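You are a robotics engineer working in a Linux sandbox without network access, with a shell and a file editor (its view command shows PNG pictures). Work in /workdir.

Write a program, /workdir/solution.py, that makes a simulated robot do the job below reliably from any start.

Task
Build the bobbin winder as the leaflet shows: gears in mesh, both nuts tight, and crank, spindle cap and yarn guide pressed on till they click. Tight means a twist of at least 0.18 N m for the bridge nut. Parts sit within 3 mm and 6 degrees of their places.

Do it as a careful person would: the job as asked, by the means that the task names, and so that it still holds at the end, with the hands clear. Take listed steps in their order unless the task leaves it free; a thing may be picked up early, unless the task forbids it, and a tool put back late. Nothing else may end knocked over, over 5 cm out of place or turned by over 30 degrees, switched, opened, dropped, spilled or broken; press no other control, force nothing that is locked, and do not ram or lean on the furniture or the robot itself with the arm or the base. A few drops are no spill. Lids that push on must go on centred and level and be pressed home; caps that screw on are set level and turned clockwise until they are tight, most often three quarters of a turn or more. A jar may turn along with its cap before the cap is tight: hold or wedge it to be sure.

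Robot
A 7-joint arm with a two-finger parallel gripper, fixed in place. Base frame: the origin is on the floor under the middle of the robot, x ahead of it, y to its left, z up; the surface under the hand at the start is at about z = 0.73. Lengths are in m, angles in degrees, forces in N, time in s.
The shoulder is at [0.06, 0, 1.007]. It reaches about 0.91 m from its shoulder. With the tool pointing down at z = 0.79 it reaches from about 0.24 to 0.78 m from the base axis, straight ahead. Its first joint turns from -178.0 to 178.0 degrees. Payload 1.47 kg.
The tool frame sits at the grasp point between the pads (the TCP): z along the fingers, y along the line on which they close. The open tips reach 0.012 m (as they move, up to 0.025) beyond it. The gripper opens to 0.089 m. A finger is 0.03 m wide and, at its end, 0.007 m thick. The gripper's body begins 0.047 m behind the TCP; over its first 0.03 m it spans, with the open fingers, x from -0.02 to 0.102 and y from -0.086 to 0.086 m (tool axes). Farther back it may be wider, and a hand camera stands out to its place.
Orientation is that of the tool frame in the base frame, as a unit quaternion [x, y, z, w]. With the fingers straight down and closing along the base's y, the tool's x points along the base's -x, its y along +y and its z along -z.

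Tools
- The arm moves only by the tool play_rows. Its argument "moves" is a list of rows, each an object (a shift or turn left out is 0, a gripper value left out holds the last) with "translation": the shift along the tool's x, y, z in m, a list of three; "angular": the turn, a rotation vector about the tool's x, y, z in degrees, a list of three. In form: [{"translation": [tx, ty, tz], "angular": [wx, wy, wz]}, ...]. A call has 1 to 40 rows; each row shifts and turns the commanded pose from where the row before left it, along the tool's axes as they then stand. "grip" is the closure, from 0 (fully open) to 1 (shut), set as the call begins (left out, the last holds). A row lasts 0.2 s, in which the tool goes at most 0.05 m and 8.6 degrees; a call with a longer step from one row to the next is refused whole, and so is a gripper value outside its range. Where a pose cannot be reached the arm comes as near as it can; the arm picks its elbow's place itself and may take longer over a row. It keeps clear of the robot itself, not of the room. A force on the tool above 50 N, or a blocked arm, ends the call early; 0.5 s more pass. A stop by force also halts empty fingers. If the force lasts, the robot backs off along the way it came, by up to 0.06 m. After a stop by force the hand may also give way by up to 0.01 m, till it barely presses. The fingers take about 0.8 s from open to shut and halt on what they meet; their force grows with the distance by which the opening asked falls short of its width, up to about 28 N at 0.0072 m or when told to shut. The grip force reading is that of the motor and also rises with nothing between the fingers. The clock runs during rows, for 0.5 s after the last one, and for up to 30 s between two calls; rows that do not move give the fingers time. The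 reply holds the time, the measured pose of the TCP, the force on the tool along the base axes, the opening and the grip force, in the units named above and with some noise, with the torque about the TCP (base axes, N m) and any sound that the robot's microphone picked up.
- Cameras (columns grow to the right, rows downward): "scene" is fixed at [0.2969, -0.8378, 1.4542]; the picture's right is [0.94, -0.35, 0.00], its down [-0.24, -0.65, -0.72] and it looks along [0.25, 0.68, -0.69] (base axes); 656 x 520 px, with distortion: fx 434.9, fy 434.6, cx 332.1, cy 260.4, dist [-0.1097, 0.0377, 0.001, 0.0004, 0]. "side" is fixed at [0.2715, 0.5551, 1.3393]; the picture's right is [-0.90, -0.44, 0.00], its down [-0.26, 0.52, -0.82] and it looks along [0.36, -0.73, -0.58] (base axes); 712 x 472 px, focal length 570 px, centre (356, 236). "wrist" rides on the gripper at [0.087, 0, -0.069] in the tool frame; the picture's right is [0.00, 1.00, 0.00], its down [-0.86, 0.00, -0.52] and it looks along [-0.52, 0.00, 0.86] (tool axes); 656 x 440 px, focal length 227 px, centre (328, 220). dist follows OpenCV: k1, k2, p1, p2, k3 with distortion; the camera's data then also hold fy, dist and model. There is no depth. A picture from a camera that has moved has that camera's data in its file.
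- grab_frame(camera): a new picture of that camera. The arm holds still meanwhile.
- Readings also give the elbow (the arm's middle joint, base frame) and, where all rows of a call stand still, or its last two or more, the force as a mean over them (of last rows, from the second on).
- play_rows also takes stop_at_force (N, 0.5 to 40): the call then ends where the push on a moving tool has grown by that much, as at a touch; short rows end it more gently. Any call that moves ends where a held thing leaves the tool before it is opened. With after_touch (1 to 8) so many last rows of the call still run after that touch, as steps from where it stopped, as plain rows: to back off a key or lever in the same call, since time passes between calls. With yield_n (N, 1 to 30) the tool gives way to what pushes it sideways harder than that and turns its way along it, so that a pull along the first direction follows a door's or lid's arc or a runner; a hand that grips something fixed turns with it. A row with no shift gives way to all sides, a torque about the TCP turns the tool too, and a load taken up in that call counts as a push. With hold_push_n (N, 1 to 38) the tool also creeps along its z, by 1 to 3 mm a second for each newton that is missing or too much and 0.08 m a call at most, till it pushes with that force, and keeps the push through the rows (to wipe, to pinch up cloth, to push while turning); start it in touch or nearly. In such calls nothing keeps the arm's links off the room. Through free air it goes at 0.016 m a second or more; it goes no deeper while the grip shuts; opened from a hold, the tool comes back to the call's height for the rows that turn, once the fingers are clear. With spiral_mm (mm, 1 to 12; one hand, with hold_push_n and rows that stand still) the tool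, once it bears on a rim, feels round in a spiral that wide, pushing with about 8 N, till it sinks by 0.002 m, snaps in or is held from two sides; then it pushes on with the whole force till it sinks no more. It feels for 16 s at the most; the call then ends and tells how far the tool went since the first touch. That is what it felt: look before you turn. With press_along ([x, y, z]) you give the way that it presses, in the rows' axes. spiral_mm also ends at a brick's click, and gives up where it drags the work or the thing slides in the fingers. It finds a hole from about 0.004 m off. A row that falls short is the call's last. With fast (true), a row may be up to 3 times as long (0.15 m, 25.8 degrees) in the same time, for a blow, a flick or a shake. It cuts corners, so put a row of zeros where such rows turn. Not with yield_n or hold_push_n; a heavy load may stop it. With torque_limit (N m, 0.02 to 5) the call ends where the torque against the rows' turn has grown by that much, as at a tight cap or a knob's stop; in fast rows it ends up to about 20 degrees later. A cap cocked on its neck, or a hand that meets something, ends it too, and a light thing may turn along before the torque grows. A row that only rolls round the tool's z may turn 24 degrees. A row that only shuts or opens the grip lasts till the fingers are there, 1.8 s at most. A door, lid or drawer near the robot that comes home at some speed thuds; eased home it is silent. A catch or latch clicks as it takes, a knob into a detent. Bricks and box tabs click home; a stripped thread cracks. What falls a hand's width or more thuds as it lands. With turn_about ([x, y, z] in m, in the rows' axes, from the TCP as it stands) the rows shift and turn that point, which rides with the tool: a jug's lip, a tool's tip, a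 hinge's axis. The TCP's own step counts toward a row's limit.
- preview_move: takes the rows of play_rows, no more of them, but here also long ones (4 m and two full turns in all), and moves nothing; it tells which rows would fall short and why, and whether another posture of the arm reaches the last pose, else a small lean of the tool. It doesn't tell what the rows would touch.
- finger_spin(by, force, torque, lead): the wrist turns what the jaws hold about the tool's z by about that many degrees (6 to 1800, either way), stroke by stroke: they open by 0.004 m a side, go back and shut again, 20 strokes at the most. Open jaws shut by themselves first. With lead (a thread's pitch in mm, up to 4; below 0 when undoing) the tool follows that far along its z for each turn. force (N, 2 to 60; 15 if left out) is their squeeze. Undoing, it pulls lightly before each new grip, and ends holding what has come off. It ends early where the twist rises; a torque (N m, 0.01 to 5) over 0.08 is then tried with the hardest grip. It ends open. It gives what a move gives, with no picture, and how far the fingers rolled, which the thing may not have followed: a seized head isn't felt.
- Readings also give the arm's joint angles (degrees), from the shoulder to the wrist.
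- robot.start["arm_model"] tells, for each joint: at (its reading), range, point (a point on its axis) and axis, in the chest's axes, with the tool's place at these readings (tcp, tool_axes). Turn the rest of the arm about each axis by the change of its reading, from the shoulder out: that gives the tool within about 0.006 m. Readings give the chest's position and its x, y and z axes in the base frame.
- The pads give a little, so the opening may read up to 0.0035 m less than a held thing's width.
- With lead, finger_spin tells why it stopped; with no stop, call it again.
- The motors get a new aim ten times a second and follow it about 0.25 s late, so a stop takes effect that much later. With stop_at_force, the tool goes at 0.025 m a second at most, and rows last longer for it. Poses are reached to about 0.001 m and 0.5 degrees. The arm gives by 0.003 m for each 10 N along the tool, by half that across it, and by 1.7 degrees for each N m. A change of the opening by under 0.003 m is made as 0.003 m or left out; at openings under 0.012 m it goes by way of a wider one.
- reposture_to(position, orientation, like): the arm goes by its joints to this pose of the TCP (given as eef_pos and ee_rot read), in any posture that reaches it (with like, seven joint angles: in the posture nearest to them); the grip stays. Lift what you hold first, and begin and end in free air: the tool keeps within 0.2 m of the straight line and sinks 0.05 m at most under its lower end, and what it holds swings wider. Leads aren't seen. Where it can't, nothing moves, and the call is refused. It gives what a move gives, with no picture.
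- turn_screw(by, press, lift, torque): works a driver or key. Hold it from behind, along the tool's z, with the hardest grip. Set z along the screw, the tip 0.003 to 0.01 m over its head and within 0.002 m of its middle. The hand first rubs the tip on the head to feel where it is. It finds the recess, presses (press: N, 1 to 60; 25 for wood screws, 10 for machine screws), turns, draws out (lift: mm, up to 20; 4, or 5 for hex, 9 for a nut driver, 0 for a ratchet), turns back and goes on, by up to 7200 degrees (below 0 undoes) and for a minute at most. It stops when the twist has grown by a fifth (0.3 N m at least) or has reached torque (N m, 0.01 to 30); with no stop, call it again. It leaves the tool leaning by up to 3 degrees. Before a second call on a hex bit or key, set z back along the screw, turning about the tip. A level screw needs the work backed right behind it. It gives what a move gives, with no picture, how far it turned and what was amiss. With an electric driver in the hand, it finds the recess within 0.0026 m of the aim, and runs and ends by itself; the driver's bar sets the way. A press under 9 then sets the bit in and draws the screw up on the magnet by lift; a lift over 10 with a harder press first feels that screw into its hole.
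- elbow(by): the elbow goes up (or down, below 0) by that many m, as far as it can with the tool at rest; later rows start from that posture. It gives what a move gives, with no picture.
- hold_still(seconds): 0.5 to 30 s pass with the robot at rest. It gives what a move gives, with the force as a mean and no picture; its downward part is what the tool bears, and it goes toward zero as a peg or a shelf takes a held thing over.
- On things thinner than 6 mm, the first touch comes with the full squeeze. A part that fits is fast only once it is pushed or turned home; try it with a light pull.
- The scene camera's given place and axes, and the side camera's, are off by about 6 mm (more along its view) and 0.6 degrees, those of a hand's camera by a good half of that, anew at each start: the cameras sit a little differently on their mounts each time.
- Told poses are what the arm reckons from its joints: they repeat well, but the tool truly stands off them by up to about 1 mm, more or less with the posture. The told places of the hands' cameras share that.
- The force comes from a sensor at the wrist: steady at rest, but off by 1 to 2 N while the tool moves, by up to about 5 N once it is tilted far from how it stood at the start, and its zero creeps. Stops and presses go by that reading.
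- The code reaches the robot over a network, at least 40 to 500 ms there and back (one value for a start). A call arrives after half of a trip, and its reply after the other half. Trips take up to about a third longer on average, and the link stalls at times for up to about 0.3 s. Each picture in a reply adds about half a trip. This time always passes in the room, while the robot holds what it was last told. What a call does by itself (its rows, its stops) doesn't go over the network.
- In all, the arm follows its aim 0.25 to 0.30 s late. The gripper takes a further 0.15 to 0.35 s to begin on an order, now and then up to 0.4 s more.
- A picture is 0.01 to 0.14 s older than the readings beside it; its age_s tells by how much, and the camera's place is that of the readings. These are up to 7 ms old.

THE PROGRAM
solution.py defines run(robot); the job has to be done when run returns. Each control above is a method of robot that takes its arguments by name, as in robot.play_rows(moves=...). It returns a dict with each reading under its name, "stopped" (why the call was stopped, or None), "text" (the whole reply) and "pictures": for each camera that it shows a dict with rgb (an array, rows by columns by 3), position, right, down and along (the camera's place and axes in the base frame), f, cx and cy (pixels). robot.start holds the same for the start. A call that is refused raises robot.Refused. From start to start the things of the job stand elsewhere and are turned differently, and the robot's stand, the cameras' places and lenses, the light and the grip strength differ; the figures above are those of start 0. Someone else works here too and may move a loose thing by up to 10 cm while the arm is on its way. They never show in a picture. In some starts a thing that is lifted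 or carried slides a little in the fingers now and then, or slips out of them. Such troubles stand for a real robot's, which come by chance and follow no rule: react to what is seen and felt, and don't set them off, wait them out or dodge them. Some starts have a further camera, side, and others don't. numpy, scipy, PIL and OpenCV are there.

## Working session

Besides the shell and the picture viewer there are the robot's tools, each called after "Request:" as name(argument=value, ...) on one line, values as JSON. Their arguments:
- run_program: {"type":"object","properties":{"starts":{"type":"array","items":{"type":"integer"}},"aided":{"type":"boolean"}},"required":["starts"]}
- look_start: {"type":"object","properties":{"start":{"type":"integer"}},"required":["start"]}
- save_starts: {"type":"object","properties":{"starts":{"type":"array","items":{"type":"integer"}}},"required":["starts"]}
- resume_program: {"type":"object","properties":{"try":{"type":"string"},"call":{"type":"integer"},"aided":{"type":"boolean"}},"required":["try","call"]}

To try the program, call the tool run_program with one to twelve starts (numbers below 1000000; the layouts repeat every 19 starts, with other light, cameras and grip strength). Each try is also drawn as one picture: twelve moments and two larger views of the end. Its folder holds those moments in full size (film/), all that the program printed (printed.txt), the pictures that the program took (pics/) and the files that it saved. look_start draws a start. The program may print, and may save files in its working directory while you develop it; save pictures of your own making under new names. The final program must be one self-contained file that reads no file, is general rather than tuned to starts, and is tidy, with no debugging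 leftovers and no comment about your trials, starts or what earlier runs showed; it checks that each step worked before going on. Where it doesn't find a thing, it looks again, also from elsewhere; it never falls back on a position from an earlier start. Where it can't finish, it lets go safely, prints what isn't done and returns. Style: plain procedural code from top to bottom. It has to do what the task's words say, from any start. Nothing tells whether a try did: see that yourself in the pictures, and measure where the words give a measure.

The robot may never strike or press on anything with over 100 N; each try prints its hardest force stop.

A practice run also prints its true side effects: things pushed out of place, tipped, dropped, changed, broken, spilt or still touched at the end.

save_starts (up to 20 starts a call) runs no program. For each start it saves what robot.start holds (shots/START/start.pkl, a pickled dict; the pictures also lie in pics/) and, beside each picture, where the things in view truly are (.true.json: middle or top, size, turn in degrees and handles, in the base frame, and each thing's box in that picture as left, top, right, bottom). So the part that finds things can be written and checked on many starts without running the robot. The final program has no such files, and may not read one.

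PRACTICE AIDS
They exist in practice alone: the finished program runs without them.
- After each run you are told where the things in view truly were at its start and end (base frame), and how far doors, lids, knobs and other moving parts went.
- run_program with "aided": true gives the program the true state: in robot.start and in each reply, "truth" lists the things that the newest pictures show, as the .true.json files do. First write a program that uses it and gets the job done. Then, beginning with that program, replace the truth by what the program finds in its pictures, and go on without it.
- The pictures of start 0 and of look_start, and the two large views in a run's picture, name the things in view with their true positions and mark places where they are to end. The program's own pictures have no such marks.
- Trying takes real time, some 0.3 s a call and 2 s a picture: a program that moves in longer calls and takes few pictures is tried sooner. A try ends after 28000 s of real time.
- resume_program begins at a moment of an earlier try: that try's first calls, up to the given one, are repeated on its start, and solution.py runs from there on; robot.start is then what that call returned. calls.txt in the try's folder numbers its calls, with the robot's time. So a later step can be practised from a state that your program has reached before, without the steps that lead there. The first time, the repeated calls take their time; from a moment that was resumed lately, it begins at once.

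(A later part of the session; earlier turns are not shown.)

```bash
cd /workdir && cat src/1_shapes.py src/2_vision.py
```

```text
"""Build the bobbin winder with the arm, by wrist camera and by touch.

Poses are 4 x 4 matrices. Lengths are in metres, save for the drawings of
the parts, which are in millimetres. Angles are in degrees.
"""
from itertools import islice

import cv2
import numpy as np
from numpy.linalg import inv, norm
from scipy import ndimage
from scipy.spatial import cKDTree
from scipy.spatial.transform import Rotation

MM = 0.001
TABLE = 0.73
UP = np.array([0.0, 0.0, 1.0])

# The robot, its last readings and what it has seen so far.
NOW = {}


# ---------------------------------------------------------------- geometry

def shift(x=0.0, y=0.0, z=0.0):
    pose = np.eye(4)
    pose[:3, 3] = x, y, z
    return pose


def spin(vector):
    """The turn by a rotation vector given in radians."""
    pose = np.eye(4)
    pose[:3, :3] = cv2.Rodrigues(np.array(vector, float))[0]
    return pose


def turn(axis, angle):
    return spin(np.eye(3)["xyz".index(axis)] * np.radians(angle))


def placed(pose, points):
    return points @ pose[:3, :3].T + pose[:3, 3]


def turned_about(point, rotation):
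    return shift(*point) @ rotation @ shift(*-np.asarray(point))


def rotation_vector(pose):
    return Rotation.from_matrix(pose[:3, :3]).as_rotvec()


def heading(vector):
    return np.degrees(np.arctan2(vector[1], vector[0]))


def angle_between(a, b):
    return np.degrees(np.arccos(np.clip(a @ b / norm(a) / norm(b), -1, 1)))


def wrapped(angle, period=360):
    return (angle + period / 2) % period - period / 2


def unit(vectors):
    return vectors / np.maximum(norm(vectors, axis=-1, keepdims=True), 1e-12)


def lattice(*axes):
    return np.stack(np.meshgrid(*axes, indexing="ij"), -1).reshape(-1, len(axes))


def spaced(low, high, step):
    """Middles of equal pieces, about step long, between low and high."""
    count = max(1, round(abs(high - low) / step))
    return low + (np.arange(count) + 0.5) * (high - low) / count


# ------------------------------------------------------ drawings of the kit

def lathe(colour, *profile, at=(0, 0)):
    """A round body along z, from the (z, radius) pairs of its profile."""
    return [dict(form="cone", colour=colour, at=np.array(at) * MM,
                 z=np.array([z0, z1]) * MM, r=np.array([r0, r1]) * MM)
            for (z0, r0), (z1, r1) in zip(profile, profile[1:]) if z1 > z0]


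def slab(colour, x, y, z):
    low, high = np.array([x, y, z]).T * MM
    return [dict(form="box", colour=colour, low=low, high=high)]


def bore(z, radius, at=(0, 0)):
    return [dict(form="bore", at=np.array(at) * MM, z=z * MM, r=radius * MM)]


def wheel(colour, z0, z1, count, root, tip):
    tooth = np.array([[root, -2.1, z1], [tip, -1, z1], [tip, 1, z1], [root, 2.1, z1]]) * MM
    teeth = [dict(form="tooth", corners=placed(turn("z", 360 * k / count), tooth))
             for k in range(count)]
    return lathe(colour, (z0, root), (z1, root)) + teeth


def washer(colour, height, radius, hole):
    return lathe(colour, (0, radius), (height, radius)) + bore(0, hole) + bore(height, hole)


def circle(at, z, radius, step):
    """Points round a level circle, and the outward direction at each."""
    angles = spaced(0, 2 * np.pi, step / max(radius, step))
    out = np.c_[np.cos(angles), np.sin(angles), 0 * angles]
    return np.r_[at, z] + radius * out, out


def line(a, b, step):
    """Points along a line, and its direction at each."""
    share = spaced(0, 1, step / norm(b - a))[:, None]
    return a + share * (b - a), np.tile(unit(b - a), (len(share), 1))


def sharp_edges(piece, step):
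    if piece["form"] == "tooth":
        return [line(a, b, 2.5 * MM) for a, b in zip(piece["corners"], piece["corners"][1:])]
    if piece["form"] == "box":
        corners = lattice(*zip(piece["low"], piece["high"]))
        return [line(a, b, step) for a in corners for b in corners
                if (a < b).sum() == 1 and (a == b).sum() == 2]
    rims = [circle(piece["at"], z, r, min(step, r / 2))
            for z, r in zip(np.atleast_1d(piece["z"]), np.atleast_1d(piece["r"]))]
    return [(points, np.cross(UP, out)) for points, out in rims]


def skin_of(piece, step):
    """Patches of points on a solid piece, each with its normals."""
    if piece["form"] == "box":
        patches = []
        for axis, (side, sign) in [(k, s) for k in range(3) for s in (("low", -1), ("high", 1))]:
            spans = [spaced(a, b, step) for a, b in zip(piece["low"], piece["high"])]
            spans[axis] = [piece[side][axis]]
            points = lattice(*spans)
            patches.append((points, np.tile(sign * np.eye(3)[axis], (len(points), 1))))
        return patches
    patches = [circle(piece["at"], z, np.interp(z, piece["z"], piece["r"]), step)
               for z in spaced(*piece["z"], step)]
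    for z, radius, sign in zip(piece["z"], piece["r"], (-1, 1)):
        for r in spaced(0, radius, step):
            points = circle(piece["at"], z, r, step)[0]
            patches.append((points, np.tile(sign * UP, (len(points), 1))))
    return patches


def blocked(solids, points, eye, slack=0.2 * MM):
    """Which points the solids hide from the eye."""
    length = norm(eye - points, axis=1)
    ray = (eye - points) / length[:, None]
    ray[np.abs(ray) < 1e-9] = 1e-9
    hidden = np.zeros(len(points), bool)
    for solid in solids:
        if solid["form"] == "box":
            a, b = (solid["low"] + slack - points) / ray, (solid["high"] - slack - points) / ray
            hidden |= (np.minimum(a, b).max(1).clip(0)
                       < np.minimum(np.maximum(a, b).min(1), length))
            continue
        a, b = [(z - points[:, 2]) / ray[:, 2] for z in solid["z"]]
        first, last = np.minimum(a, b).clip(slack), np.minimum(np.maximum(a, b), length)
        taper = (solid["r"][1] - solid["r"][0]) / (solid["z"][1] - solid["z"][0])
        off = points[:, :2] - solid["at"]
        radius = solid["r"][0] - slack + taper * (points[:, 2] - solid["z"][0])
        square = (ray[:, :2] ** 2).sum(1) - (taper * ray[:, 2]) ** 2
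        linear = (off * ray[:, :2]).sum(1) - radius * taper * ray[:, 2]
        nearest = np.clip(-linear / np.where(np.abs(square) < 1e-9, 1e-9, square), first, last)
        inside = np.min([square * t * t + 2 * linear * t for t in (first, last, nearest)], 0)
        hidden |= (first < last) & (inside + (off ** 2).sum(1) < radius ** 2)
    return hidden


def drawing(pieces, rests=(np.eye(4),), period=0, step=2.5 * MM):
    """Edges, skin and resting poses of a part. After a turn by period about
    its z it looks the same; period 0 stands for a round part."""
    solids = [piece for piece in pieces if piece["form"] in ("cone", "box")]
    for solid in solids:
        solid["outline"] = np.vstack([points for points, _ in sharp_edges(solid, 3 * step)])
    edges = [edge for piece in pieces for edge in sharp_edges(piece, step * 0.6)]
    patches = [(points, normals, np.full(len(points), solid["colour"]))
               for solid in solids for points, normals in skin_of(solid, step)]
    skin, normals, colours = [np.concatenate(column) for column in zip(*patches)]
    bare = ~blocked(solids, skin + 0.3 * MM * normals, skin + 0.6 * MM * normals, 1e-5)
    for hole in [piece for piece in pieces if piece["form"] == "bore"]:
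        bare &= norm(skin - np.r_[hole["at"], hole["z"]], axis=1) > hole["r"] + MM
    rim, tangents = [np.concatenate(column) for column in zip(*edges)]
    hull = np.vstack([rim, skin[bare]])
    low, high = hull.min(0), hull.max(0)
    middle = np.r_[(low + high)[:2] / 2 if period == 360 else (0, 0), (low + high)[2] / 2]
    lying = []
    for rest in rests:
        centre = placed(rest, middle)
        lying.append(shift(-centre[0], -centre[1], -placed(rest, hull)[:, 2].min()) @ rest)
    return dict(solids=solids, rim=rim, tangents=tangents, skin=skin[bare],
                normals=normals[bare], colours=colours[bare], hull=hull, middle=middle,
                size=norm(hull - middle, axis=1).max(), height=high[2], rests=lying,
                period=period, spacing=step)


# Places on the base plate, whose y runs from the tension post to the far stud.
FAR_STUD, LARGE_PIN, DOUBLE_PIN, SPINDLE_PIN, NEAR_STUD = [
    (0, y) for y in (135, 72, 12, -40.5, -82)]
SOCKET, POST = (28, -130), (-28, -130)

UPRIGHT, UPSIDE_DOWN, ON_SIDE = np.eye(4), turn("y", 180), turn("y", 90)

KIT = {
    "base": drawing(
        slab("green", (-52, 52), (-155, 155), (0, 10))
        + [piece for at in (LARGE_PIN, DOUBLE_PIN, SPINDLE_PIN)
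           for piece in lathe("steel", (10, 2.5), (40, 2.5), at=at)]
        + [piece for at in (FAR_STUD, NEAR_STUD)
           for piece in lathe("steel", (10, 2.5), (55, 2.5), (55, 3), (71.5, 3), at=at)]
        + lathe("green", (10, 11), (25.5, 11), at=SOCKET) + bore(25.5, 4, SOCKET)
        + lathe("green", (10, 10.5), (40, 10.5), at=POST)
        + lathe("steel", (40, 3), (61.5, 3), at=POST),
        period=360, step=5 * MM),
    "leaflet": drawing(
        slab("paper", (-0.5, 0.5), (-210, 210), (0, 297)),
        [turn("y", 28.4)], period=360, step=8 * MM),
    "bridge": drawing(
        slab("beech", (-18, 18), (-122, 122), (0, 10))
        + [piece for z in (0, 10)
           for y, r in ((108.5, 3.5), (45.5, 9.9), (-67, 9.9), (-108.5, 3.5))
           for piece in bore(z, r, (0, y))],
        period=360, step=4 * MM),
    "large gear": drawing(
        wheel("red", 13, 22.4, 36, 41.8, 46.8) + lathe("red", (0, 8.5), (13, 8.5))
        + lathe("red", (22.4, 8.5), (66, 8.5)) + lathe("steel", (66, 5), (74.5, 5), (77, 3.8)),
        [UPRIGHT, turn("y", 127)], period=10, step=3 * MM),
    "double gear": drawing(
        wheel("white", 0, 10, 30, 34.4, 39.5) + wheel("white", 10, 24, 12, 12, 16.5)
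        + lathe("white", (24, 9), (37, 9)) + bore(0, 3) + bore(37, 3),
        [UPRIGHT, turn("y", 138)], period=60, step=3 * MM),
    "spindle gear": drawing(
        wheel("brass", 0, 10, 12, 12, 16.5) + lathe("brass", (10, 8.6), (52, 8.6))
        + lathe("steel", (52, 3.9), (131, 3.9), (131, 2.5), (141, 2.5)),
        [UPRIGHT, turn("y", 96)], period=30),
    "crank": drawing(
        lathe("black", (0, 12), (16, 12)) + bore(0, 5.2)
        + slab("black", (10, 51), (-6.4, 6.4), (0, 7))
        + lathe("brown", (7, 6.4), (17.4, 9.3), (34.2, 9.3), (40, 5.5), at=(44.3, 0)),
        [turn("y", 4.3) @ turn("x", 90), turn("y", 4.3) @ turn("x", -90), UPRIGHT], period=360),
    "yarn guide": drawing(
        lathe("steel", (0, 2.5), (12, 2.5))
        + lathe("white", (12, 8), (44, 8), (51, 4.3), (62, 9), (66, 4.6)),
        [turn("y", 89)]),
    "bobbin": drawing(
        lathe("birch", (0, 20), (4, 20), (4, 7.5), (62, 7.5), (62, 20), (66, 20))
        + bore(0, 4.2) + bore(66, 4.2), [UPRIGHT, ON_SIDE]),
    "spacer": drawing(washer("black", 38, 9, 3), [UPRIGHT, ON_SIDE]),
    "drive collar": drawing(washer("orange", 12, 15, 4), [UPRIGHT, ON_SIDE]),
    "tension disc": drawing(washer("steel", 9, 16, 3.3)),
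    "nut": drawing(
        lathe("steel", (0, 7), (4, 7), (4, 13), (12, 13)) + bore(0, 3) + bore(12, 3),
        [UPRIGHT, ON_SIDE, UPSIDE_DOWN]),
    "tension weight": drawing(
        lathe("brown", (0, 12), (16, 12), (18, 10)) + bore(0, 3.2) + bore(18, 3.2),
        [UPRIGHT, ON_SIDE, UPSIDE_DOWN]),
    "spindle cap": drawing(
        lathe("blue", (0, 11), (14, 11), (18, 7)) + bore(0, 2.7),
        [UPRIGHT, ON_SIDE, UPSIDE_DOWN]),
}


def thing_at(name, pose):
    return dict(KIT[name], name=name, pose=pose, fitted=False, trusted=False)


def middle_of(thing):
    return placed(thing["pose"], thing["middle"])


# ---------------------------------------------------------------- the hand

WIDEST = 0.0889


def fingertip(opening):
    """How far the fingertips stand beyond the TCP."""
    return np.sqrt(0.055 ** 2 - (0.035465 - (WIDEST - opening) / 2) ** 2) - 0.030039


def hand_boxes(opening):
    """The hand as boxes in the tool frame: rows of x0, x1, y0, y1, z0, z1."""
    tip, half = fingertip(opening), opening / 2
    boxes = []
    for x, y0, y1, z0, z1 in ((0.015, half, half + 0.007, tip - 0.042, tip),
                              (0.011, half, half + 0.0125, tip - 0.042, tip - 0.006),
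                              (0.014, half, half + 0.022, tip - 0.055, tip - 0.04),
                              (0.013, half, max(half + 0.042, 0.05), -0.078, tip - 0.052)):
        boxes += [(-x, x, y0, y1, z0, z1), (-x, x, -y1, -y0, z0, z1)]
    return np.array(boxes + [(-0.027, 0.027, -0.05, 0.05, -0.10, -0.047),
                             (-0.038, 0.038, -0.05, 0.05, -0.29, -0.10),
                             (-0.056, -0.03, -0.018, 0.018, -0.13, -0.092),
                             (0.073, 0.11, -0.016, 0.016, -0.11, -0.072),
                             (0.03, 0.08, -0.01, 0.01, -0.135, -0.09)])


def corners_of(boxes):
    return boxes[:, lattice([0, 1], [2, 3], [4, 5])]


# ---------------------------------------------------------------- pictures

def prepared(picture, hand, opening):
    """A wrist picture with the hand's pose, its gradients and its log colours."""
    smooth = cv2.GaussianBlur(picture["rgb"].astype(np.float32), (0, 0), 0.6)
    red, green, blue = np.log(smooth + 8).transpose(2, 0, 1)
    return dict(hand=hand, opening=opening, f=picture["f"],
                centre=np.array([picture["cx"], picture["cy"]]) - 0.5,
                across=cv2.Scharr(smooth, -1, 1, 0) / 32, down=cv2.Scharr(smooth, -1, 0, 1) / 32,
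                tones=np.dstack([(red + green + blue) / 3, red - green + 0.42 * (blue - green),
                                 blue - green]))


def learn_mount(picture):
    """Where the camera is said to sit on the hand."""
    camera = np.eye(4)
    camera[:3] = np.array([picture[key] for key in ("right", "down", "along", "position")]).T
    NOW["mount"] = inv(NOW["hand"]) @ camera


def camera_of(view):
    return view["hand"] @ NOW["mount"]


def pixels_of(view, points):
    local = placed(inv(camera_of(view)), points)
    return local[..., :2] / np.maximum(local[..., 2:], 1e-3) * view["f"] + view["centre"]


def sampled(image, pixels):
    """The image read at these pixels; 0 outside it."""
    flat = pixels.reshape(-1, 2).clip(-9, 9999).astype(np.float32)
    grid = np.vstack([flat, np.zeros((512 - len(flat) % 512, 2), np.float32)])
    values = cv2.remap(image, grid.reshape(-1, 512, 2), None, cv2.INTER_LINEAR)
    return values.reshape(len(grid), -1)[:len(flat)].reshape(pixels.shape[:-1] + image.shape[2:])


def blot_out(image, view, points):
    outline = pixels_of(view, points).clip(-9999, 9999).round().astype(np.int32)
    cv2.fillConvexPoly(image, cv2.convexHull(outline), 0)


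def free_of_hand(view):
    """1 where the picture shows something else than the hand."""
    if view.get("masked with") is not NOW["mount"]:
        free = np.zeros(view["tones"].shape[:2], np.float32)
        free[3:-3, 3:-3] = 1
        boxes = hand_boxes(view["opening"])[:9] + MM * np.array([-1, 1] * 3)
        for corners in corners_of(boxes):
            blot_out(free, view, placed(view["hand"], corners))
        view["free"], view["masked with"] = free, NOW["mount"]
    return view["free"]


def unexplained(view, margin):
    """1 where the picture shows neither the hand nor a known thing."""
    free = np.ones(view["tones"].shape[:2], np.float32)
    for thing in NOW["things"]:
        for solid in thing["solids"]:
            blot_out(free, view, placed(thing["pose"], solid["outline"]))
    return cv2.erode(free, np.ones((2 * margin + 1,) * 2)) * free_of_hand(view)


def in_sight(thing, view, points):
    """Which points of a thing the camera sees, past the hand and all known things."""
    eye = camera_of(view)[:3, 3]
    world = placed(thing["pose"], points)
    seen = sampled(free_of_hand(view), pixels_of(view, world)) > 0.9
    way = middle_of(thing) - eye
    for other in [thing] + [other for other in NOW["things"] if other is not thing]:
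        off = middle_of(other) - eye
        near = norm(off - way * np.clip(off @ way / (way @ way), 0, 1))
        if near < other["size"] + thing["size"] and seen.any():
            back = inv(other["pose"])
            seen[seen] = ~blocked(other["solids"], placed(back, world[seen]), placed(back, eye))
    return seen


def edges_in(thing, view):
    """The visible edge points of a thing, their pixels and their normals in the picture."""
    eye = placed(inv(thing["pose"]), camera_of(view)[:3, 3])
    edges = [(thing["rim"], thing["tangents"])]
    for cone in [solid for solid in thing["solids"] if solid["form"] == "cone"]:
        off, z, r = eye[:2] - cone["at"], cone["z"], cone["r"]
        cosine = (r[0] + (r[1] - r[0]) * (eye[2] - z[0]) / (z[1] - z[0])) / max(norm(off), MM)
        for side in (-1, 1) if abs(cosine) < 0.95 else ():
            angle = np.arctan2(off[1], off[0]) + side * np.arccos(cosine)
            ends = np.c_[cone["at"] + r[:, None] * [np.cos(angle), np.sin(angle)], z]
            edges.append(line(*ends, min(thing["spacing"] * 0.6, 2 * MM)))
    points, tangents = [np.concatenate(column) for column in zip(*edges)]
    seen = in_sight(thing, view, points)
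    points, ahead = [placed(thing["pose"], p[seen]) for p in (points, points + 1e-4 * tangents)]
    pixels = pixels_of(view, points)
    along = unit(pixels_of(view, ahead) - pixels)
    return points, pixels, np.c_[-along[:, 1], along[:, 0]]


def nearest_edges(view, pixels, normals, reach):
    """How far along each normal the picture has an edge, and how clear it is (0 to 1)."""
    offsets = np.arange(-reach - 1, reach + 1.01, 0.5)
    spots = pixels[:, None] + offsets[:, None] * normals[:, None]
    across, down = sampled(view["across"], spots), sampled(view["down"], spots)
    nx, ny = normals.T[:, :, None, None]
    slope = norm(across * nx + down * ny, axis=2)
    askew = norm(across * ny - down * nx, axis=2)
    inner = slope[:, 2:-2]
    peak = (inner >= slope[:, 1:-3]) & (inner >= slope[:, 3:-1])
    best = np.argmax(inner * peak * np.exp(-0.5 * (offsets[2:-2] / reach) ** 2), 1)
    rows = np.arange(len(pixels))
    before, top, after = [slope[rows, best + k] for k in (0, 2, 4)]
    fine = np.clip(0.5 * (before - after) / np.minimum(before - 2 * top + after, -1e-3), -0.5, 0.5)
    clear = peak[rows, best] * top ** 2 / (top ** 2 + 64 + 2 * askew[rows, best + 2] ** 2)
    return offsets[best + 2] + fine, clear


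def edge_strength(view, pixels, normals):
    """How plain an edge the picture has at these pixels, across these normals (0 to 1)."""
    slope = norm(sampled(view["across"], pixels) * normals[:, :1]
                 + sampled(view["down"], pixels) * normals[:, 1:], axis=-1)
    return slope / (slope + 15)


def fit(thing, views, play, reaches=(4, 3, 2, 1.5), axes=np.eye(3), mount_play=np.zeros(6)):
    """Move a thing till its edges lie on those in the pictures. play tells how far it may
    be off along the axes (mm) and about them (degrees); mount_play, the same for the camera."""
    spread = np.r_[play, mount_play] * np.tile(np.repeat([MM, np.radians(1)], 3), 2)
    moved = np.zeros(12)
    for reach in reaches:
        pivot, rows, misses, weights = middle_of(thing), [], [], []
        for view in views:
            points, pixels, normals = edges_in(thing, view)
            if len(points) < 12:
                continue
            miss, clear = nearest_edges(view, pixels, normals, reach)
            camera = camera_of(view)
            local = placed(inv(camera), points)
            inward = -(normals * local[:, :2]).sum(1) / local[:, 2]
            pull = np.c_[normals, inward] * view["f"] / local[:, 2:]
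            push = pull @ camera[:3, :3].T
            rows.append(np.c_[push @ axes, np.cross(points - pivot, push) @ axes,
                              -pull, -np.cross(local, pull)] * spread)
            misses.append(miss)
            weights.append(clear * min(1, 80 / len(points)) / 0.5 ** 2)
        if not rows:
            return
        rows, misses, weights = [np.concatenate(column) for column in (rows, misses, weights)]
        step = np.zeros(12)
        for scale in (1, 0.5, 0.33, 0.33):
            trust = weights / (1 + ((misses - rows @ step) / (scale * reach)) ** 2)
            step = np.linalg.solve((rows.T * trust) @ rows + np.eye(12),
                                   (rows.T * trust) @ misses - moved)
        moved += step
        step = step * spread
        thing["pose"] = (shift(*axes @ step[:3]) @ turned_about(pivot, spin(axes @ step[3:6]))
                         @ thing["pose"])
        if np.any(mount_play):
            NOW["mount"] = NOW["mount"] @ shift(*step[6:9]) @ spin(step[9:])
```

```bash
cd /workdir && cat src/3_search.py src/4_motion.py
```

```text
# ---------------------------------------------------------- finding things

# Ranges of lightness, redness and blueness, as logarithms against the table's wood.
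COLOURS = {
    "wood": ((-0.55, 0.45), (-0.04, 0.05), (-0.14, 0.22)),
    "beech": ((0.05, 0.9), (-0.04, 0.06), (-0.2, 0.14)),
    "birch": ((-0.4, 0.7), (-0.12, -0.025), (-0.05, 0.23)),
    "black": ((-3, -0.22), (-0.1, 0.08), (0.08, 0.55)),
    "blue": ((-1.6, 0.4), (-0.4, 0.1), (0.52, 1.4)),
    "brass": ((-2, 0.45), (-0.6, -0.02), (-2.5, -0.22)),
    "brown": ((-2, -0.28), (0.07, 0.28), (-0.35, 0.3)),
    "green": ((-1.6, 0.3), (-0.7, -0.16), (0.08, 0.45)),
    "orange": ((-1.1, 0.2), (0.11, 0.33), (-0.55, -0.04)),
    "red": ((-1.8, 0.35), (0.33, 1.3), (-0.05, 0.5)),
    "steel": ((-0.45, 1), (-0.11, 0.06), (0.2, 0.55)),
    "white": ((-0.15, 1), (-0.14, 0.02), (0.22, 0.5)),
    "paper": ((-0.15, 1), (-0.14, 0.04), (0.2, 0.55)),
}
SOFTNESS = np.array([0.08, 0.012, 0.025], np.float32)
CELL = 3 * MM
WORK_AREA = np.array([[0.2, -0.84], [1.05, 0.84]])
ON_TABLE = (3, 3, 0, 0, 0, 4)
MOUNT_PLAY = (4, 4, 4, 0.5, 0.5, 0.5)


def likeness(tones, colour):
    """How well tones suit a colour, from 0 to 1."""
    low, high = (np.array(COLOURS[colour]).T + NOW["wood"]).astype(np.float32)
    inside = np.minimum(tones - low, high - tones) / SOFTNESS
    return (0.5 + 0.5 * np.tanh(inside / 2)).prod(-1)


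def busyness(view):
    """Over 1 where the picture has an edge, under 1 where it is as calm as the wood's grain."""
    slope = np.sqrt((view["across"] ** 2 + view["down"] ** 2).sum(2))
    return cv2.dilate(slope, np.ones((3, 3))) / float(0.07 * np.exp(NOW["wood"][0]))


def from_above(view, image, area, height):
    """An image of the view, cast on a level plane and laid out in cells (x by y)."""
    lens = np.array([[view["f"], 0, view["centre"][0]], [0, view["f"], view["centre"][1]],
                     [0, 0, 1]])
    cells = np.array([[0, CELL, area[0, 0]], [CELL, 0, area[0, 1]], [0, 0, TABLE + height],
                      [0, 0, 1]])
    mapping = lens @ inv(camera_of(view))[:3] @ cells
    rows, columns = np.round((area[1] - area[0]) / CELL).astype(int)
    cast = cv2.warpPerspective(image, mapping, (columns, rows),
                               flags=cv2.INTER_LINEAR | cv2.WARP_INVERSE_MAP)
    depth = mapping[2, 0] * np.arange(columns) + mapping[2, 1] * np.arange(rows)[:, None]
    cast[depth + mapping[2, 2] < 0.05] = 0
    return cast


def cells_of(points):
    """Index of these points in maps of the work area."""
    cells = np.round((points[..., :2] - WORK_AREA[0]) / CELL).astype(int)
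    return tuple(cells.clip(0, np.array(NOW["table"].shape) - 1).T)


def map_table(views):
    """Learn the colour of the table, which fills the room ahead, and how far it goes."""
    points = lattice(spaced(0.35, 0.75, 0.01), spaced(-0.4, 0.4, 0.01), [TABLE])
    tones = [sampled(view["tones"], pixels)[sampled(free_of_hand(view), pixels) > 0.9]
             for view in views for pixels in [pixels_of(view, points)]]
    NOW["wood"] = np.median(np.vstack(tones), 0)
    votes = sum(from_above(view, (likeness(view["tones"], "wood") - 0.55) * free_of_hand(view),
                           WORK_AREA, 0) for view in views)
    patches = ndimage.label(ndimage.binary_opening(votes > 0.05, iterations=7))[0]
    wooden = patches == 1 + np.argmax(np.bincount(patches.ravel())[1:])
    table = np.zeros(wooden.shape, np.uint8)
    cv2.fillConvexPoly(table, cv2.convexHull(cv2.findNonZero(wooden.astype(np.uint8))), 1)
    NOW["table"] = ndimage.distance_transform_edt(np.pad(table, 1))[1:-1, 1:-1] * CELL


def close_off(leaflet):
    """No part lies under the leaflet: its stand is there."""
    under = np.zeros(NOW["table"].shape, bool)
    under[cells_of(placed(leaflet["pose"], leaflet["hull"]))] = True
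    NOW["table"] = np.minimum(NOW["table"], ndimage.distance_transform_edt(~under) * CELL)


def map_clutter(views):
    """Points of whatever else stands on the table: the columns that hide it in every view."""
    images = []
    for view in views:
        free = unexplained(view, 5)
        bare = (likeness(view["tones"], "wood") > 0.25) & (busyness(view) < 1)
        images.append(np.dstack([free * bare, free * ~bare]))
    standing, points = NOW["table"] > 0.02, [np.zeros((0, 3))]
    for height in np.arange(0.004, 0.13, 0.006):
        bare, hidden = sum(from_above(view, image, WORK_AREA, height)
                           for view, image in zip(views, images)).transpose(2, 0, 1)
        standing &= (bare < 0.5) & (hidden > 1.5)
        cells = np.argwhere(standing)
        points.append(np.c_[WORK_AREA[0] + cells * CELL, np.full(len(cells), TABLE + height)])
    NOW["clutter"] = np.vstack(points)


def probes_of(kind, rest):
    """Points on a resting part with their colours, points on its edges, and points round it."""
    shuffle = np.random.default_rng(0).permutation
    above = placed(inv(rest), UP)
    facing = kind["normals"] @ rest[2, :3]
    covered = blocked(kind["solids"], kind["skin"] + 0.3 * MM * kind["normals"], above)
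    inner = np.r_[shuffle(np.flatnonzero(~covered & (facing > 0.3)))[:40],
                  shuffle(np.flatnonzero(np.abs(facing) < 0.3))[:20]]
    skin = placed(rest, (kind["skin"] - 1.5 * MM * kind["normals"])[inner])
    rim = placed(rest, shuffle(kind["rim"][~blocked(kind["solids"], kind["rim"], above)])[:40])
    hull = placed(rest, kind["hull"])
    foot = hull[hull[:, 2] < 25 * MM]
    ring = lattice(*[spaced(foot[:, k].min() - 0.01, foot[:, k].max() + 0.01, 2 * MM)
                     for k in (0, 1)], [0.0])
    distance = cKDTree(foot[:, :2]).query(ring[:, :2])[0]
    ring = ring[(distance > 4.5 * MM) & (distance < 7 * MM)]
    ring = ring[~blocked(kind["solids"], placed(inv(rest), ring), above)]
    return skin, kind["colours"][inner], rim, shuffle(ring)[:40]


def likely_poses(name, views, area, rests, count):
    """The poses on the table at which the views' colours and edges suit a part best."""
    kind, layers, found = KIT[name], {}, []
    border = int(kind["size"] / CELL) + 6
    wider = area + np.array([[-1], [1]]) * border * CELL
    masks = [unexplained(view, 2) for view in views]
    looks = {colour: [likeness(view["tones"], colour) for view in views]
             for colour in {"wood", *kind["colours"]}}
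    looks["edge"] = [np.tanh(0.5 * busyness(view) ** 2) for view in views]
    images = {look: [cv2.merge([(image - 0.5) * mask, mask]) for image, mask in zip(shown, masks)]
              for look, shown in looks.items()}

    def layer(look, height):
        key = look, round(height / (2 * CELL))
        if key not in layers:
            total = sum(from_above(view, image, wider, key[1] * 2 * CELL)
                        for view, image in zip(views, images[look]))
            layers[key] = total[..., 0] / (total[..., 1] + 0.3)
        return layers[key]

    def gathered(maps, points, yaws):
        rows, columns = np.array(maps[0].shape) - 2 * border
        totals = np.zeros((len(yaws), rows, columns), np.float32)
        for total, yaw in zip(totals, yaws):
            offsets = (placed(turn("z", yaw), points)[:, :2] / CELL).round().astype(int) + border
            for image, (i, j) in zip(maps, offsets):
                total += image[i:i + rows, j:j + columns]
        return totals / len(maps)

    step = np.clip(np.degrees(2 * CELL / kind["size"]), 3, 15)
    sectors = [spaced(start, start + 90, step) for start in range(0, 360, 90)]
    for rest in rests:
        skin, colours, rim, ring = probes_of(kind, rest)
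        around = 0.4 * layer("wood", 0) - 0.6 * np.max([layer(c, 0) for c in set(colours)], 0)
        for yaws in [[0]] if kind["period"] < 360 and abs(rest[2, 2]) > 0.99 else sectors:
            inside = gathered([layer(c, z) for c, z in zip(colours, skin[:, 2])], skin, yaws)
            outline = (gathered([layer("edge", z) for z in rim[:, 2]], rim, yaws) / 2
                       + gathered([around] * len(ring), ring, yaws))
            scores = inside + np.minimum(outline, 2 * inside + 0.3)
            best = scores.max(0)
            for i, j in np.argwhere((best == ndimage.maximum_filter(best, 9)) & (best > 0.1)):
                place = np.r_[area[0] + CELL * np.array([i, j]), TABLE]
                if NOW["table"][cells_of(place)] > 0.015:
                    yaw = yaws[np.argmax(scores[:, i, j])]
                    found.append((best[i, j], shift(*place) @ turn("z", yaw) @ rest))
    return [pose for _, pose in sorted(found, key=lambda entry: -entry[0])[:count]]


def edge_support(thing, view):
    """The share of a thing's edges that a picture bears out, and how many it could show."""
    _, pixels, normals = edges_in(thing, view)
    if len(pixels) < 12:
        return 0.0, 0
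    miss, clear = nearest_edges(view, pixels, normals, 2)
    return np.mean(clear * np.exp(-0.5 * miss ** 2)), len(pixels)


def rating(thing, views):
    """How well the pictures bear a thing out by its edges and colours, from 0 to 1."""
    marks, weights = [0.0], [1e-9]
    for view in views:
        support, count = edge_support(thing, view)
        eye = placed(inv(thing["pose"]), camera_of(view)[:3, 3])
        facing = (unit(eye - thing["skin"]) * thing["normals"]).sum(1)
        front = np.flatnonzero(facing > 0.3)
        front = front[::1 + len(front) // 150]
        front = front[in_sight(thing, view, (thing["skin"] + 0.3 * MM * thing["normals"])[front])]
        if count and len(front):
            tones = sampled(view["tones"], pixels_of(view, placed(thing["pose"],
                                                                  thing["skin"][front])))
            suits = np.zeros(len(front))
            for colour in set(thing["colours"][front]):
                suits += likeness(tones, colour) * (thing["colours"][front] == colour)
            marks.append(np.sqrt(support * np.average(suits, weights=facing[front])))
            weights.append(count)
    return np.average(marks, weights=weights)


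def share_in_sight(thing, view):
    """How much of a thing's near side a picture shows, past the hand and the other things."""
    eye = placed(inv(thing["pose"]), camera_of(view)[:3, 3])
    points = (thing["skin"] + 0.3 * MM * thing["normals"])[::1 + len(thing["skin"]) // 300]
    points = points[~blocked(thing["solids"], points, eye)]
    return in_sight(thing, view, points).sum() / max(len(points), 1)


def best_views(thing, views, count=3):
    """The views that show most of a thing, and from nearest by."""
    def worth(view):
        if not sampled(free_of_hand(view), pixels_of(view, hull)).any():
            return 0
        return share_in_sight(thing, view) ** 2 / norm(camera_of(view)[:3, 3] - middle_of(thing))

    hull = placed(thing["pose"], thing["hull"][::9])
    worths = [worth(view) for view in views]
    return [views[k] for k in np.argsort(worths)[::-1][:count] if worths[k] > 0.2]


def snap_to_edges(thing, views, poses, offsets):
    """Give a thing that one of the poses, moved by one of the offsets, with most edges under it."""
    marks = np.zeros((len(poses), len(offsets)))
    for mark, pose in zip(marks, poses):
        thing["pose"] = pose
        for view in views:
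            points, _, normals = edges_in(thing, view)
            every = slice(None, None, 1 + len(points) // 250)
            pixels = pixels_of(view, points[every] + offsets[:, None])
            mark += edge_strength(view, pixels, normals[every]).sum(1) / (pixels.shape[1] + 10)
    pose, offset = np.unravel_index(np.argmax(marks), marks.shape)
    thing["pose"] = shift(*offsets[offset]) @ poses[pose]


def settle(thing, views, play=ON_TABLE, within=6 * MM):
    """Fit a thing whose place is roughly known; a gear's teeth may stand anyhow."""
    spins = np.arange(0, thing["period"], 2.5) if 0 < thing["period"] < 360 else [0]
    span = np.linspace(-within, within, 11)
    snap_to_edges(thing, views[:2], [thing["pose"] @ turn("z", angle) for angle in spins],
                  lattice(span, span, [0]))
    fit(thing, views, play, (3, 2, 1.5, 1.5))


def overlap(a, b):
    """Whether two things would stand in each other's place."""
    if norm(middle_of(a) - middle_of(b)) > a["size"] + b["size"]:
        return False
    small, big = [placed(thing["pose"], thing["skin"])
                  for thing in sorted((a, b), key=lambda thing: thing["size"])]
    return np.mean(cKDTree(big).query(small)[0] < 3 * MM) > 0.4


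def search(name, views, area=WORK_AREA, rests=None, count=10):
    """The likeliest place of a part that isn't among the known things yet, or None."""
    found = []
    for pose in likely_poses(name, views, area, rests or KIT[name]["rests"], count):
        thing = thing_at(name, pose)
        shown = best_views(thing, views)
        fit(thing, shown, ON_TABLE, (4, 3))
        if rating(thing, shown) > 0.2 and not any(overlap(thing, known) for known in NOW["things"]):
            settle(thing, shown)
            share = min(1, sum(share_in_sight(thing, view) for view in shown) / 0.6)
            found.append(dict(thing, rating=share * rating(thing, shown)))
    best = max(found, key=lambda thing: thing["rating"], default=None)
    return best if best and best["rating"] > 0.38 else None


# ------------------------------------------------------------------ the arm

STILL = {"translation": [0, 0, 0], "angular": [0, 0, 0]}
POINTING_DOWN = turn("x", 180)


class Setback(Exception):
    """A step didn't work, and has to be begun afresh."""


def learn_arm(start):
    model = start["arm_model"]
    chest = shift(*start["chest position"])
    chest[:3, :3] = np.array(start["chest axes"]).T
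    tool = shift(*model["tcp"])
    tool[:3, :3] = Rotation.from_matrix(np.array(model["tool_axes"]).T).as_matrix()
    NOW["arm"] = dict(at=np.array(model["at"]), range=np.array(model["range"]), tool=chest @ tool,
                      points=placed(chest, np.array(model["point"])),
                      axes=unit(np.array(model["axis"]) @ chest[:3, :3].T))
    NOW["shoulder"] = NOW["arm"]["points"][0]


def arm_at(joints):
    """The tool's pose at these joint angles, and a point and the direction of each joint's axis."""
    arm, pose, points, axes = NOW["arm"], np.eye(4), [], []
    for point, axis, angle in zip(arm["points"], arm["axes"], np.radians(joints - arm["at"])):
        points.append(placed(pose, point))
        axes.append(pose[:3, :3] @ axis)
        swing = spin(axis * angle)
        swing[:3, 3] = point - swing[:3, :3] @ point
        pose = pose @ swing
    return pose @ arm["tool"], np.array(points), np.array(axes)


def bearing_of(point):
    return heading(point - NOW["shoulder"])


def posture_for(pose):
    """Joint angles with the elbow straight up that reach a pose, or None."""
    bearing = bearing_of(placed(pose, -0.2 * UP))
    roll = np.clip(wrapped(bearing - heading(pose[:, 0])), -165, 165)
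    joints = np.array([bearing, 20, 0, 110, 0, 50, roll])
    low, high = NOW["arm"]["range"].T + [[5], [-5]]
    low[3] = 30
    for _ in range(25):
        reached, points, axes = arm_at(joints)
        miss = np.r_[pose[:3, 3] - reached[:3, 3], 0.3 * rotation_vector(pose @ inv(reached))]
        if norm(miss) < 0.3 * MM:
            return joints
        effect = np.vstack([np.cross(axes, reached[:3, 3] - points).T, 0.3 * axes.T])
        effect[:, 2] = 0
        step = effect.T @ np.linalg.solve(effect @ effect.T + 3e-5 * np.eye(6), miss)
        joints = np.clip(joints + np.degrees(step * min(1, 0.4 / np.abs(step).max())), low, high)
    return None


def hand_pose(point, azimuth, tilt=0):
    """The fingers lean by tilt toward the azimuth, and the camera is on that side."""
    return shift(*point) @ turn("z", azimuth) @ turn("y", -tilt) @ POINTING_DOWN


def between(start, goal, share):
    step = spin(share * rotation_vector(inv(start) @ goal))
    return shift(*share * (goal[:3, 3] - start[:3, 3])) @ start @ step


# ---------------------------------------------------------- keeping clear

def gather_obstacles(without=None):
    """Collect the points to keep clear of, each with the slack that its doubt allows."""
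    things = [thing for thing in NOW["things"] if thing is not without and thing is not NOW["held"]]
    sure = [placed(thing["pose"], thing["hull"]) for thing in things]
    for thing in [thing for thing in things if thing["name"] == "leaflet"]:
        rim = placed(thing["pose"], thing["rim"])
        sure += [rim - share * (rim[:, 2:] - TABLE) * UP for share in spaced(0, 1, 0.1)]
    sure = np.vstack([np.zeros((0, 3))] + sure)
    points = np.vstack([sure, NOW["clutter"]])
    slack = np.r_[np.zeros(len(sure)), np.where(NOW["clutter"][:, 2] < TABLE + 0.014, 8, 3) * MM]
    keep = np.unique(np.round(points / (3 * MM)).astype(int) @ [1, 1 << 12, 1 << 24], True)[1]
    NOW["obstacles"], NOW["slack"] = points[keep], slack[keep]
    NOW["tree"] = cKDTree(NOW["obstacles"])


def gaps_to_hand(local, opening):
    """Distances of points in the tool frame from the hand; below 0 inside it."""
    boxes = hand_boxes(opening)
    out = np.maximum(boxes[:, 0::2] - local[:, None], local[:, None] - boxes[:, 1::2])
    return (norm(out.clip(0), axis=2) + out.max(2).clip(None, 0)).min(1)


def hand_clearance(pose, opening):
    local = placed(inv(pose), NOW["obstacles"])
    near = (np.abs(local - [0.027, 0, -0.13]) < [0.115, 0.12, 0.19]).all(1)
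    return np.min(gaps_to_hand(local[near], opening) + NOW["slack"][near], initial=0.03)


def arm_clearance(joints):
    """How far the wrist and the forearm stay from the obstacles."""
    pose, points, axes = arm_at(joints)
    spine = np.vstack([line(points[5], points[5] - 0.3 * axes[4], 0.03)[0],
                       line(points[5], placed(pose, -0.24 * UP), 0.03)[0], points[5]])
    return NOW["tree"].query(spine, distance_upper_bound=0.1)[0].min() - 0.062


def lowest_point(pose, opening):
    return placed(pose, corners_of(hand_boxes(opening)))[..., 2].min() - TABLE


def load_clearance(pose, opening):
    """How far the hand and what it holds stay from the obstacles and the table."""
    gap = min(hand_clearance(pose, opening), lowest_point(pose, opening))
    if NOW["held"]:
        load = placed(pose @ NOW["held"]["in hand"], NOW["held"]["hull"][::5])
        gap = min(gap, load[:, 2].min() - TABLE,
                  NOW["tree"].query(load, distance_upper_bound=0.03)[0].min())
    return gap


# ------------------------------------------------------------------ moving

def note(reply):
    """Keep the readings of a reply; a part that has left the fingers is a setback."""
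    hand = shift(*reply["eef_pos"])
    hand[:3, :3] = Rotation.from_quat(reply["ee_rot"]).as_matrix()
    NOW.update(hand=hand, joints=np.array(reply["joint angles"]), opening=reply["opening"],
               twist=np.array(reply["wrist_torque"]) @ hand[:3, 2], stopped=reply.get("stopped"))
    sounds = [row for row in reply.get("text", "").splitlines() if row.startswith("heard")]
    NOW["clicked"] |= any("snap" in sound or "click" in sound for sound in sounds)
    thing = NOW["held"]
    if thing:
        thing["pose"] = hand @ thing["in hand"]
        if NOW["opening"] < 0.4 * thing["width"]:
            NOW["held"] = None
            lose(thing)
            raise Setback(f"the {thing['name']} slipped out of the fingers")


def lose(thing):
    """Forget where a thing is, but for where to begin looking for it."""
    NOW["things"] = [other for other in NOW["things"] if other is not thing]
    NOW["lost"][thing["name"]] = middle_of(thing)


def play(rows, **options):
    for first in range(0, len(rows), 40):
        note(NOW["robot"].play_rows(moves=rows[first:first + 40], **options))
        if NOW["stopped"]:
            break


def move(goal, step=0.04, pause=1, **options):
    """Take the tool straight from where it is measured to be to the goal."""
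    way = inv(NOW["hand"]) @ goal
    count = int(max(norm(way[:3, 3]) / step, np.degrees(norm(rotation_vector(way))) / 7)) + 1
    poses = [between(np.eye(4), way, share) for share in np.linspace(0, 1, count + 1)]
    steps = [inv(a) @ b for a, b in zip(poses, poses[1:])]
    play([{"translation": row[:3, 3].tolist(), "angular": np.degrees(rotation_vector(row)).tolist()}
          for row in steps] + [STILL] * pause, **options)


def reach(goal, tries=2):
    """Move to the goal, and make up for what the arm falls short by."""
    for _ in range(tries):
        miss = inv(NOW["hand"]) @ goal
        if norm(miss[:3, 3]) < 0.7 * MM and norm(rotation_vector(miss)) < np.radians(0.3):
            return
        move(goal, 0.015, 2)


def feel_way(goal, force=4, step=2.5 * MM):
    """Move slowly till the goal or a touch, and tell how far short of the goal that is."""
    way = unit(goal[:3, 3] - NOW["hand"][:3, 3])
    move(goal, step, 2, stop_at_force=force)
    return (goal[:3, 3] - NOW["hand"][:3, 3]) @ way


def set_opening(opening):
    grip = float(np.clip(1 - opening / WIDEST, 0, 1))
    if grip != NOW["grip"]:
        NOW["grip"] = grip
        play([STILL], grip=grip)
    if opening > 0 and abs(NOW["opening"] - opening) > 4 * MM:
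        play([STILL] * 4, grip=grip)


def swing_to(pose, joints, halvings=2):
    """Go by the joints; a way that is refused as too wide a swing is taken in halves."""
    try:
        note(NOW["robot"].reposture_to(
            position=pose[:3, 3].tolist(), like=joints.tolist(),
            orientation=Rotation.from_matrix(pose[:3, :3]).as_quat().tolist()))
    except NOW["robot"].Refused as refusal:
        if not halvings:
            raise Setback(f"the arm refused a move ({refusal})")
        halfway = (NOW["joints"] + joints) / 2
        swing_to(arm_at(halfway)[0], halfway, halvings - 1)
        swing_to(pose, joints, halvings - 1)
    if norm(NOW["hand"][:3, 3] - pose[:3, 3]) > 0.012:
        raise Setback(f"the arm stopped on its way ({NOW['stopped']})")


def raised(pose, height):
    """A pose taken up to this height, and in toward the shoulder as far as it has to be."""
    inward = unit((NOW["shoulder"] - pose[:3, 3]) * [1, 1, 0])
    for distance in (0, 0.015, 0.03, 0.06, -0.03, 0.1, -0.07):
        higher = shift(*inward * distance + UP * max(0, height - pose[2, 3])) @ pose
        joints = posture_for(higher)
        if joints is not None:
            return higher, joints
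    return None, None


def travel(goal, opening=None):
    """Go up, over and down to the goal, as low as leaves room all the way."""
    gather_obstacles()
    start, width = NOW["hand"], max(NOW["opening"], opening or 0)
    at_ends = load_clearance(start, NOW["opening"]), load_clearance(goal, opening or width)
    for rise in (0, 0.02, 0.045, 0.075, 0.11, 0.15, 0.2, 0.26):
        height = max(start[2, 3], goal[2, 3]) + rise
        (first, joints_up), (last, joints_over) = raised(start, height), raised(goal, height)
        if height < start[2, 3] + 2 * MM:
            first, joints_up = start, NOW["joints"]
        if first is None or last is None:
            continue
        shares = np.linspace(0, 1, 3 + int(np.abs(joints_over - joints_up).max() / 2.5))
        postures = [joints_up + share * (joints_over - joints_up) for share in shares]
        upright = [(start, first, NOW["opening"], at_ends[0]),
                   (goal, last, opening or width, at_ends[1])]
        if (all(arm_clearance(joints) > 0.005 and load_clearance(arm_at(joints)[0], width) > 0.02
                for joints in postures)
                and all(load_clearance(between(low, high, share), wide) > min(gap - MM, 3 * MM)
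                        for low, high, wide, gap in upright for share in spaced(0, 1, 0.12))):
            break
    else:
        raise Setback("there is no free way for the arm")
    if first is not start:
        move(first, pause=0)
    if opening is not None:
        set_opening(opening)
    swing_to(last, joints_over)
    move(goal, pause=2)


def look():
    picture = NOW["robot"].grab_frame(camera="wrist")["pictures"]["wrist"]
    return prepared(picture, NOW["hand"], NOW["opening"])
```

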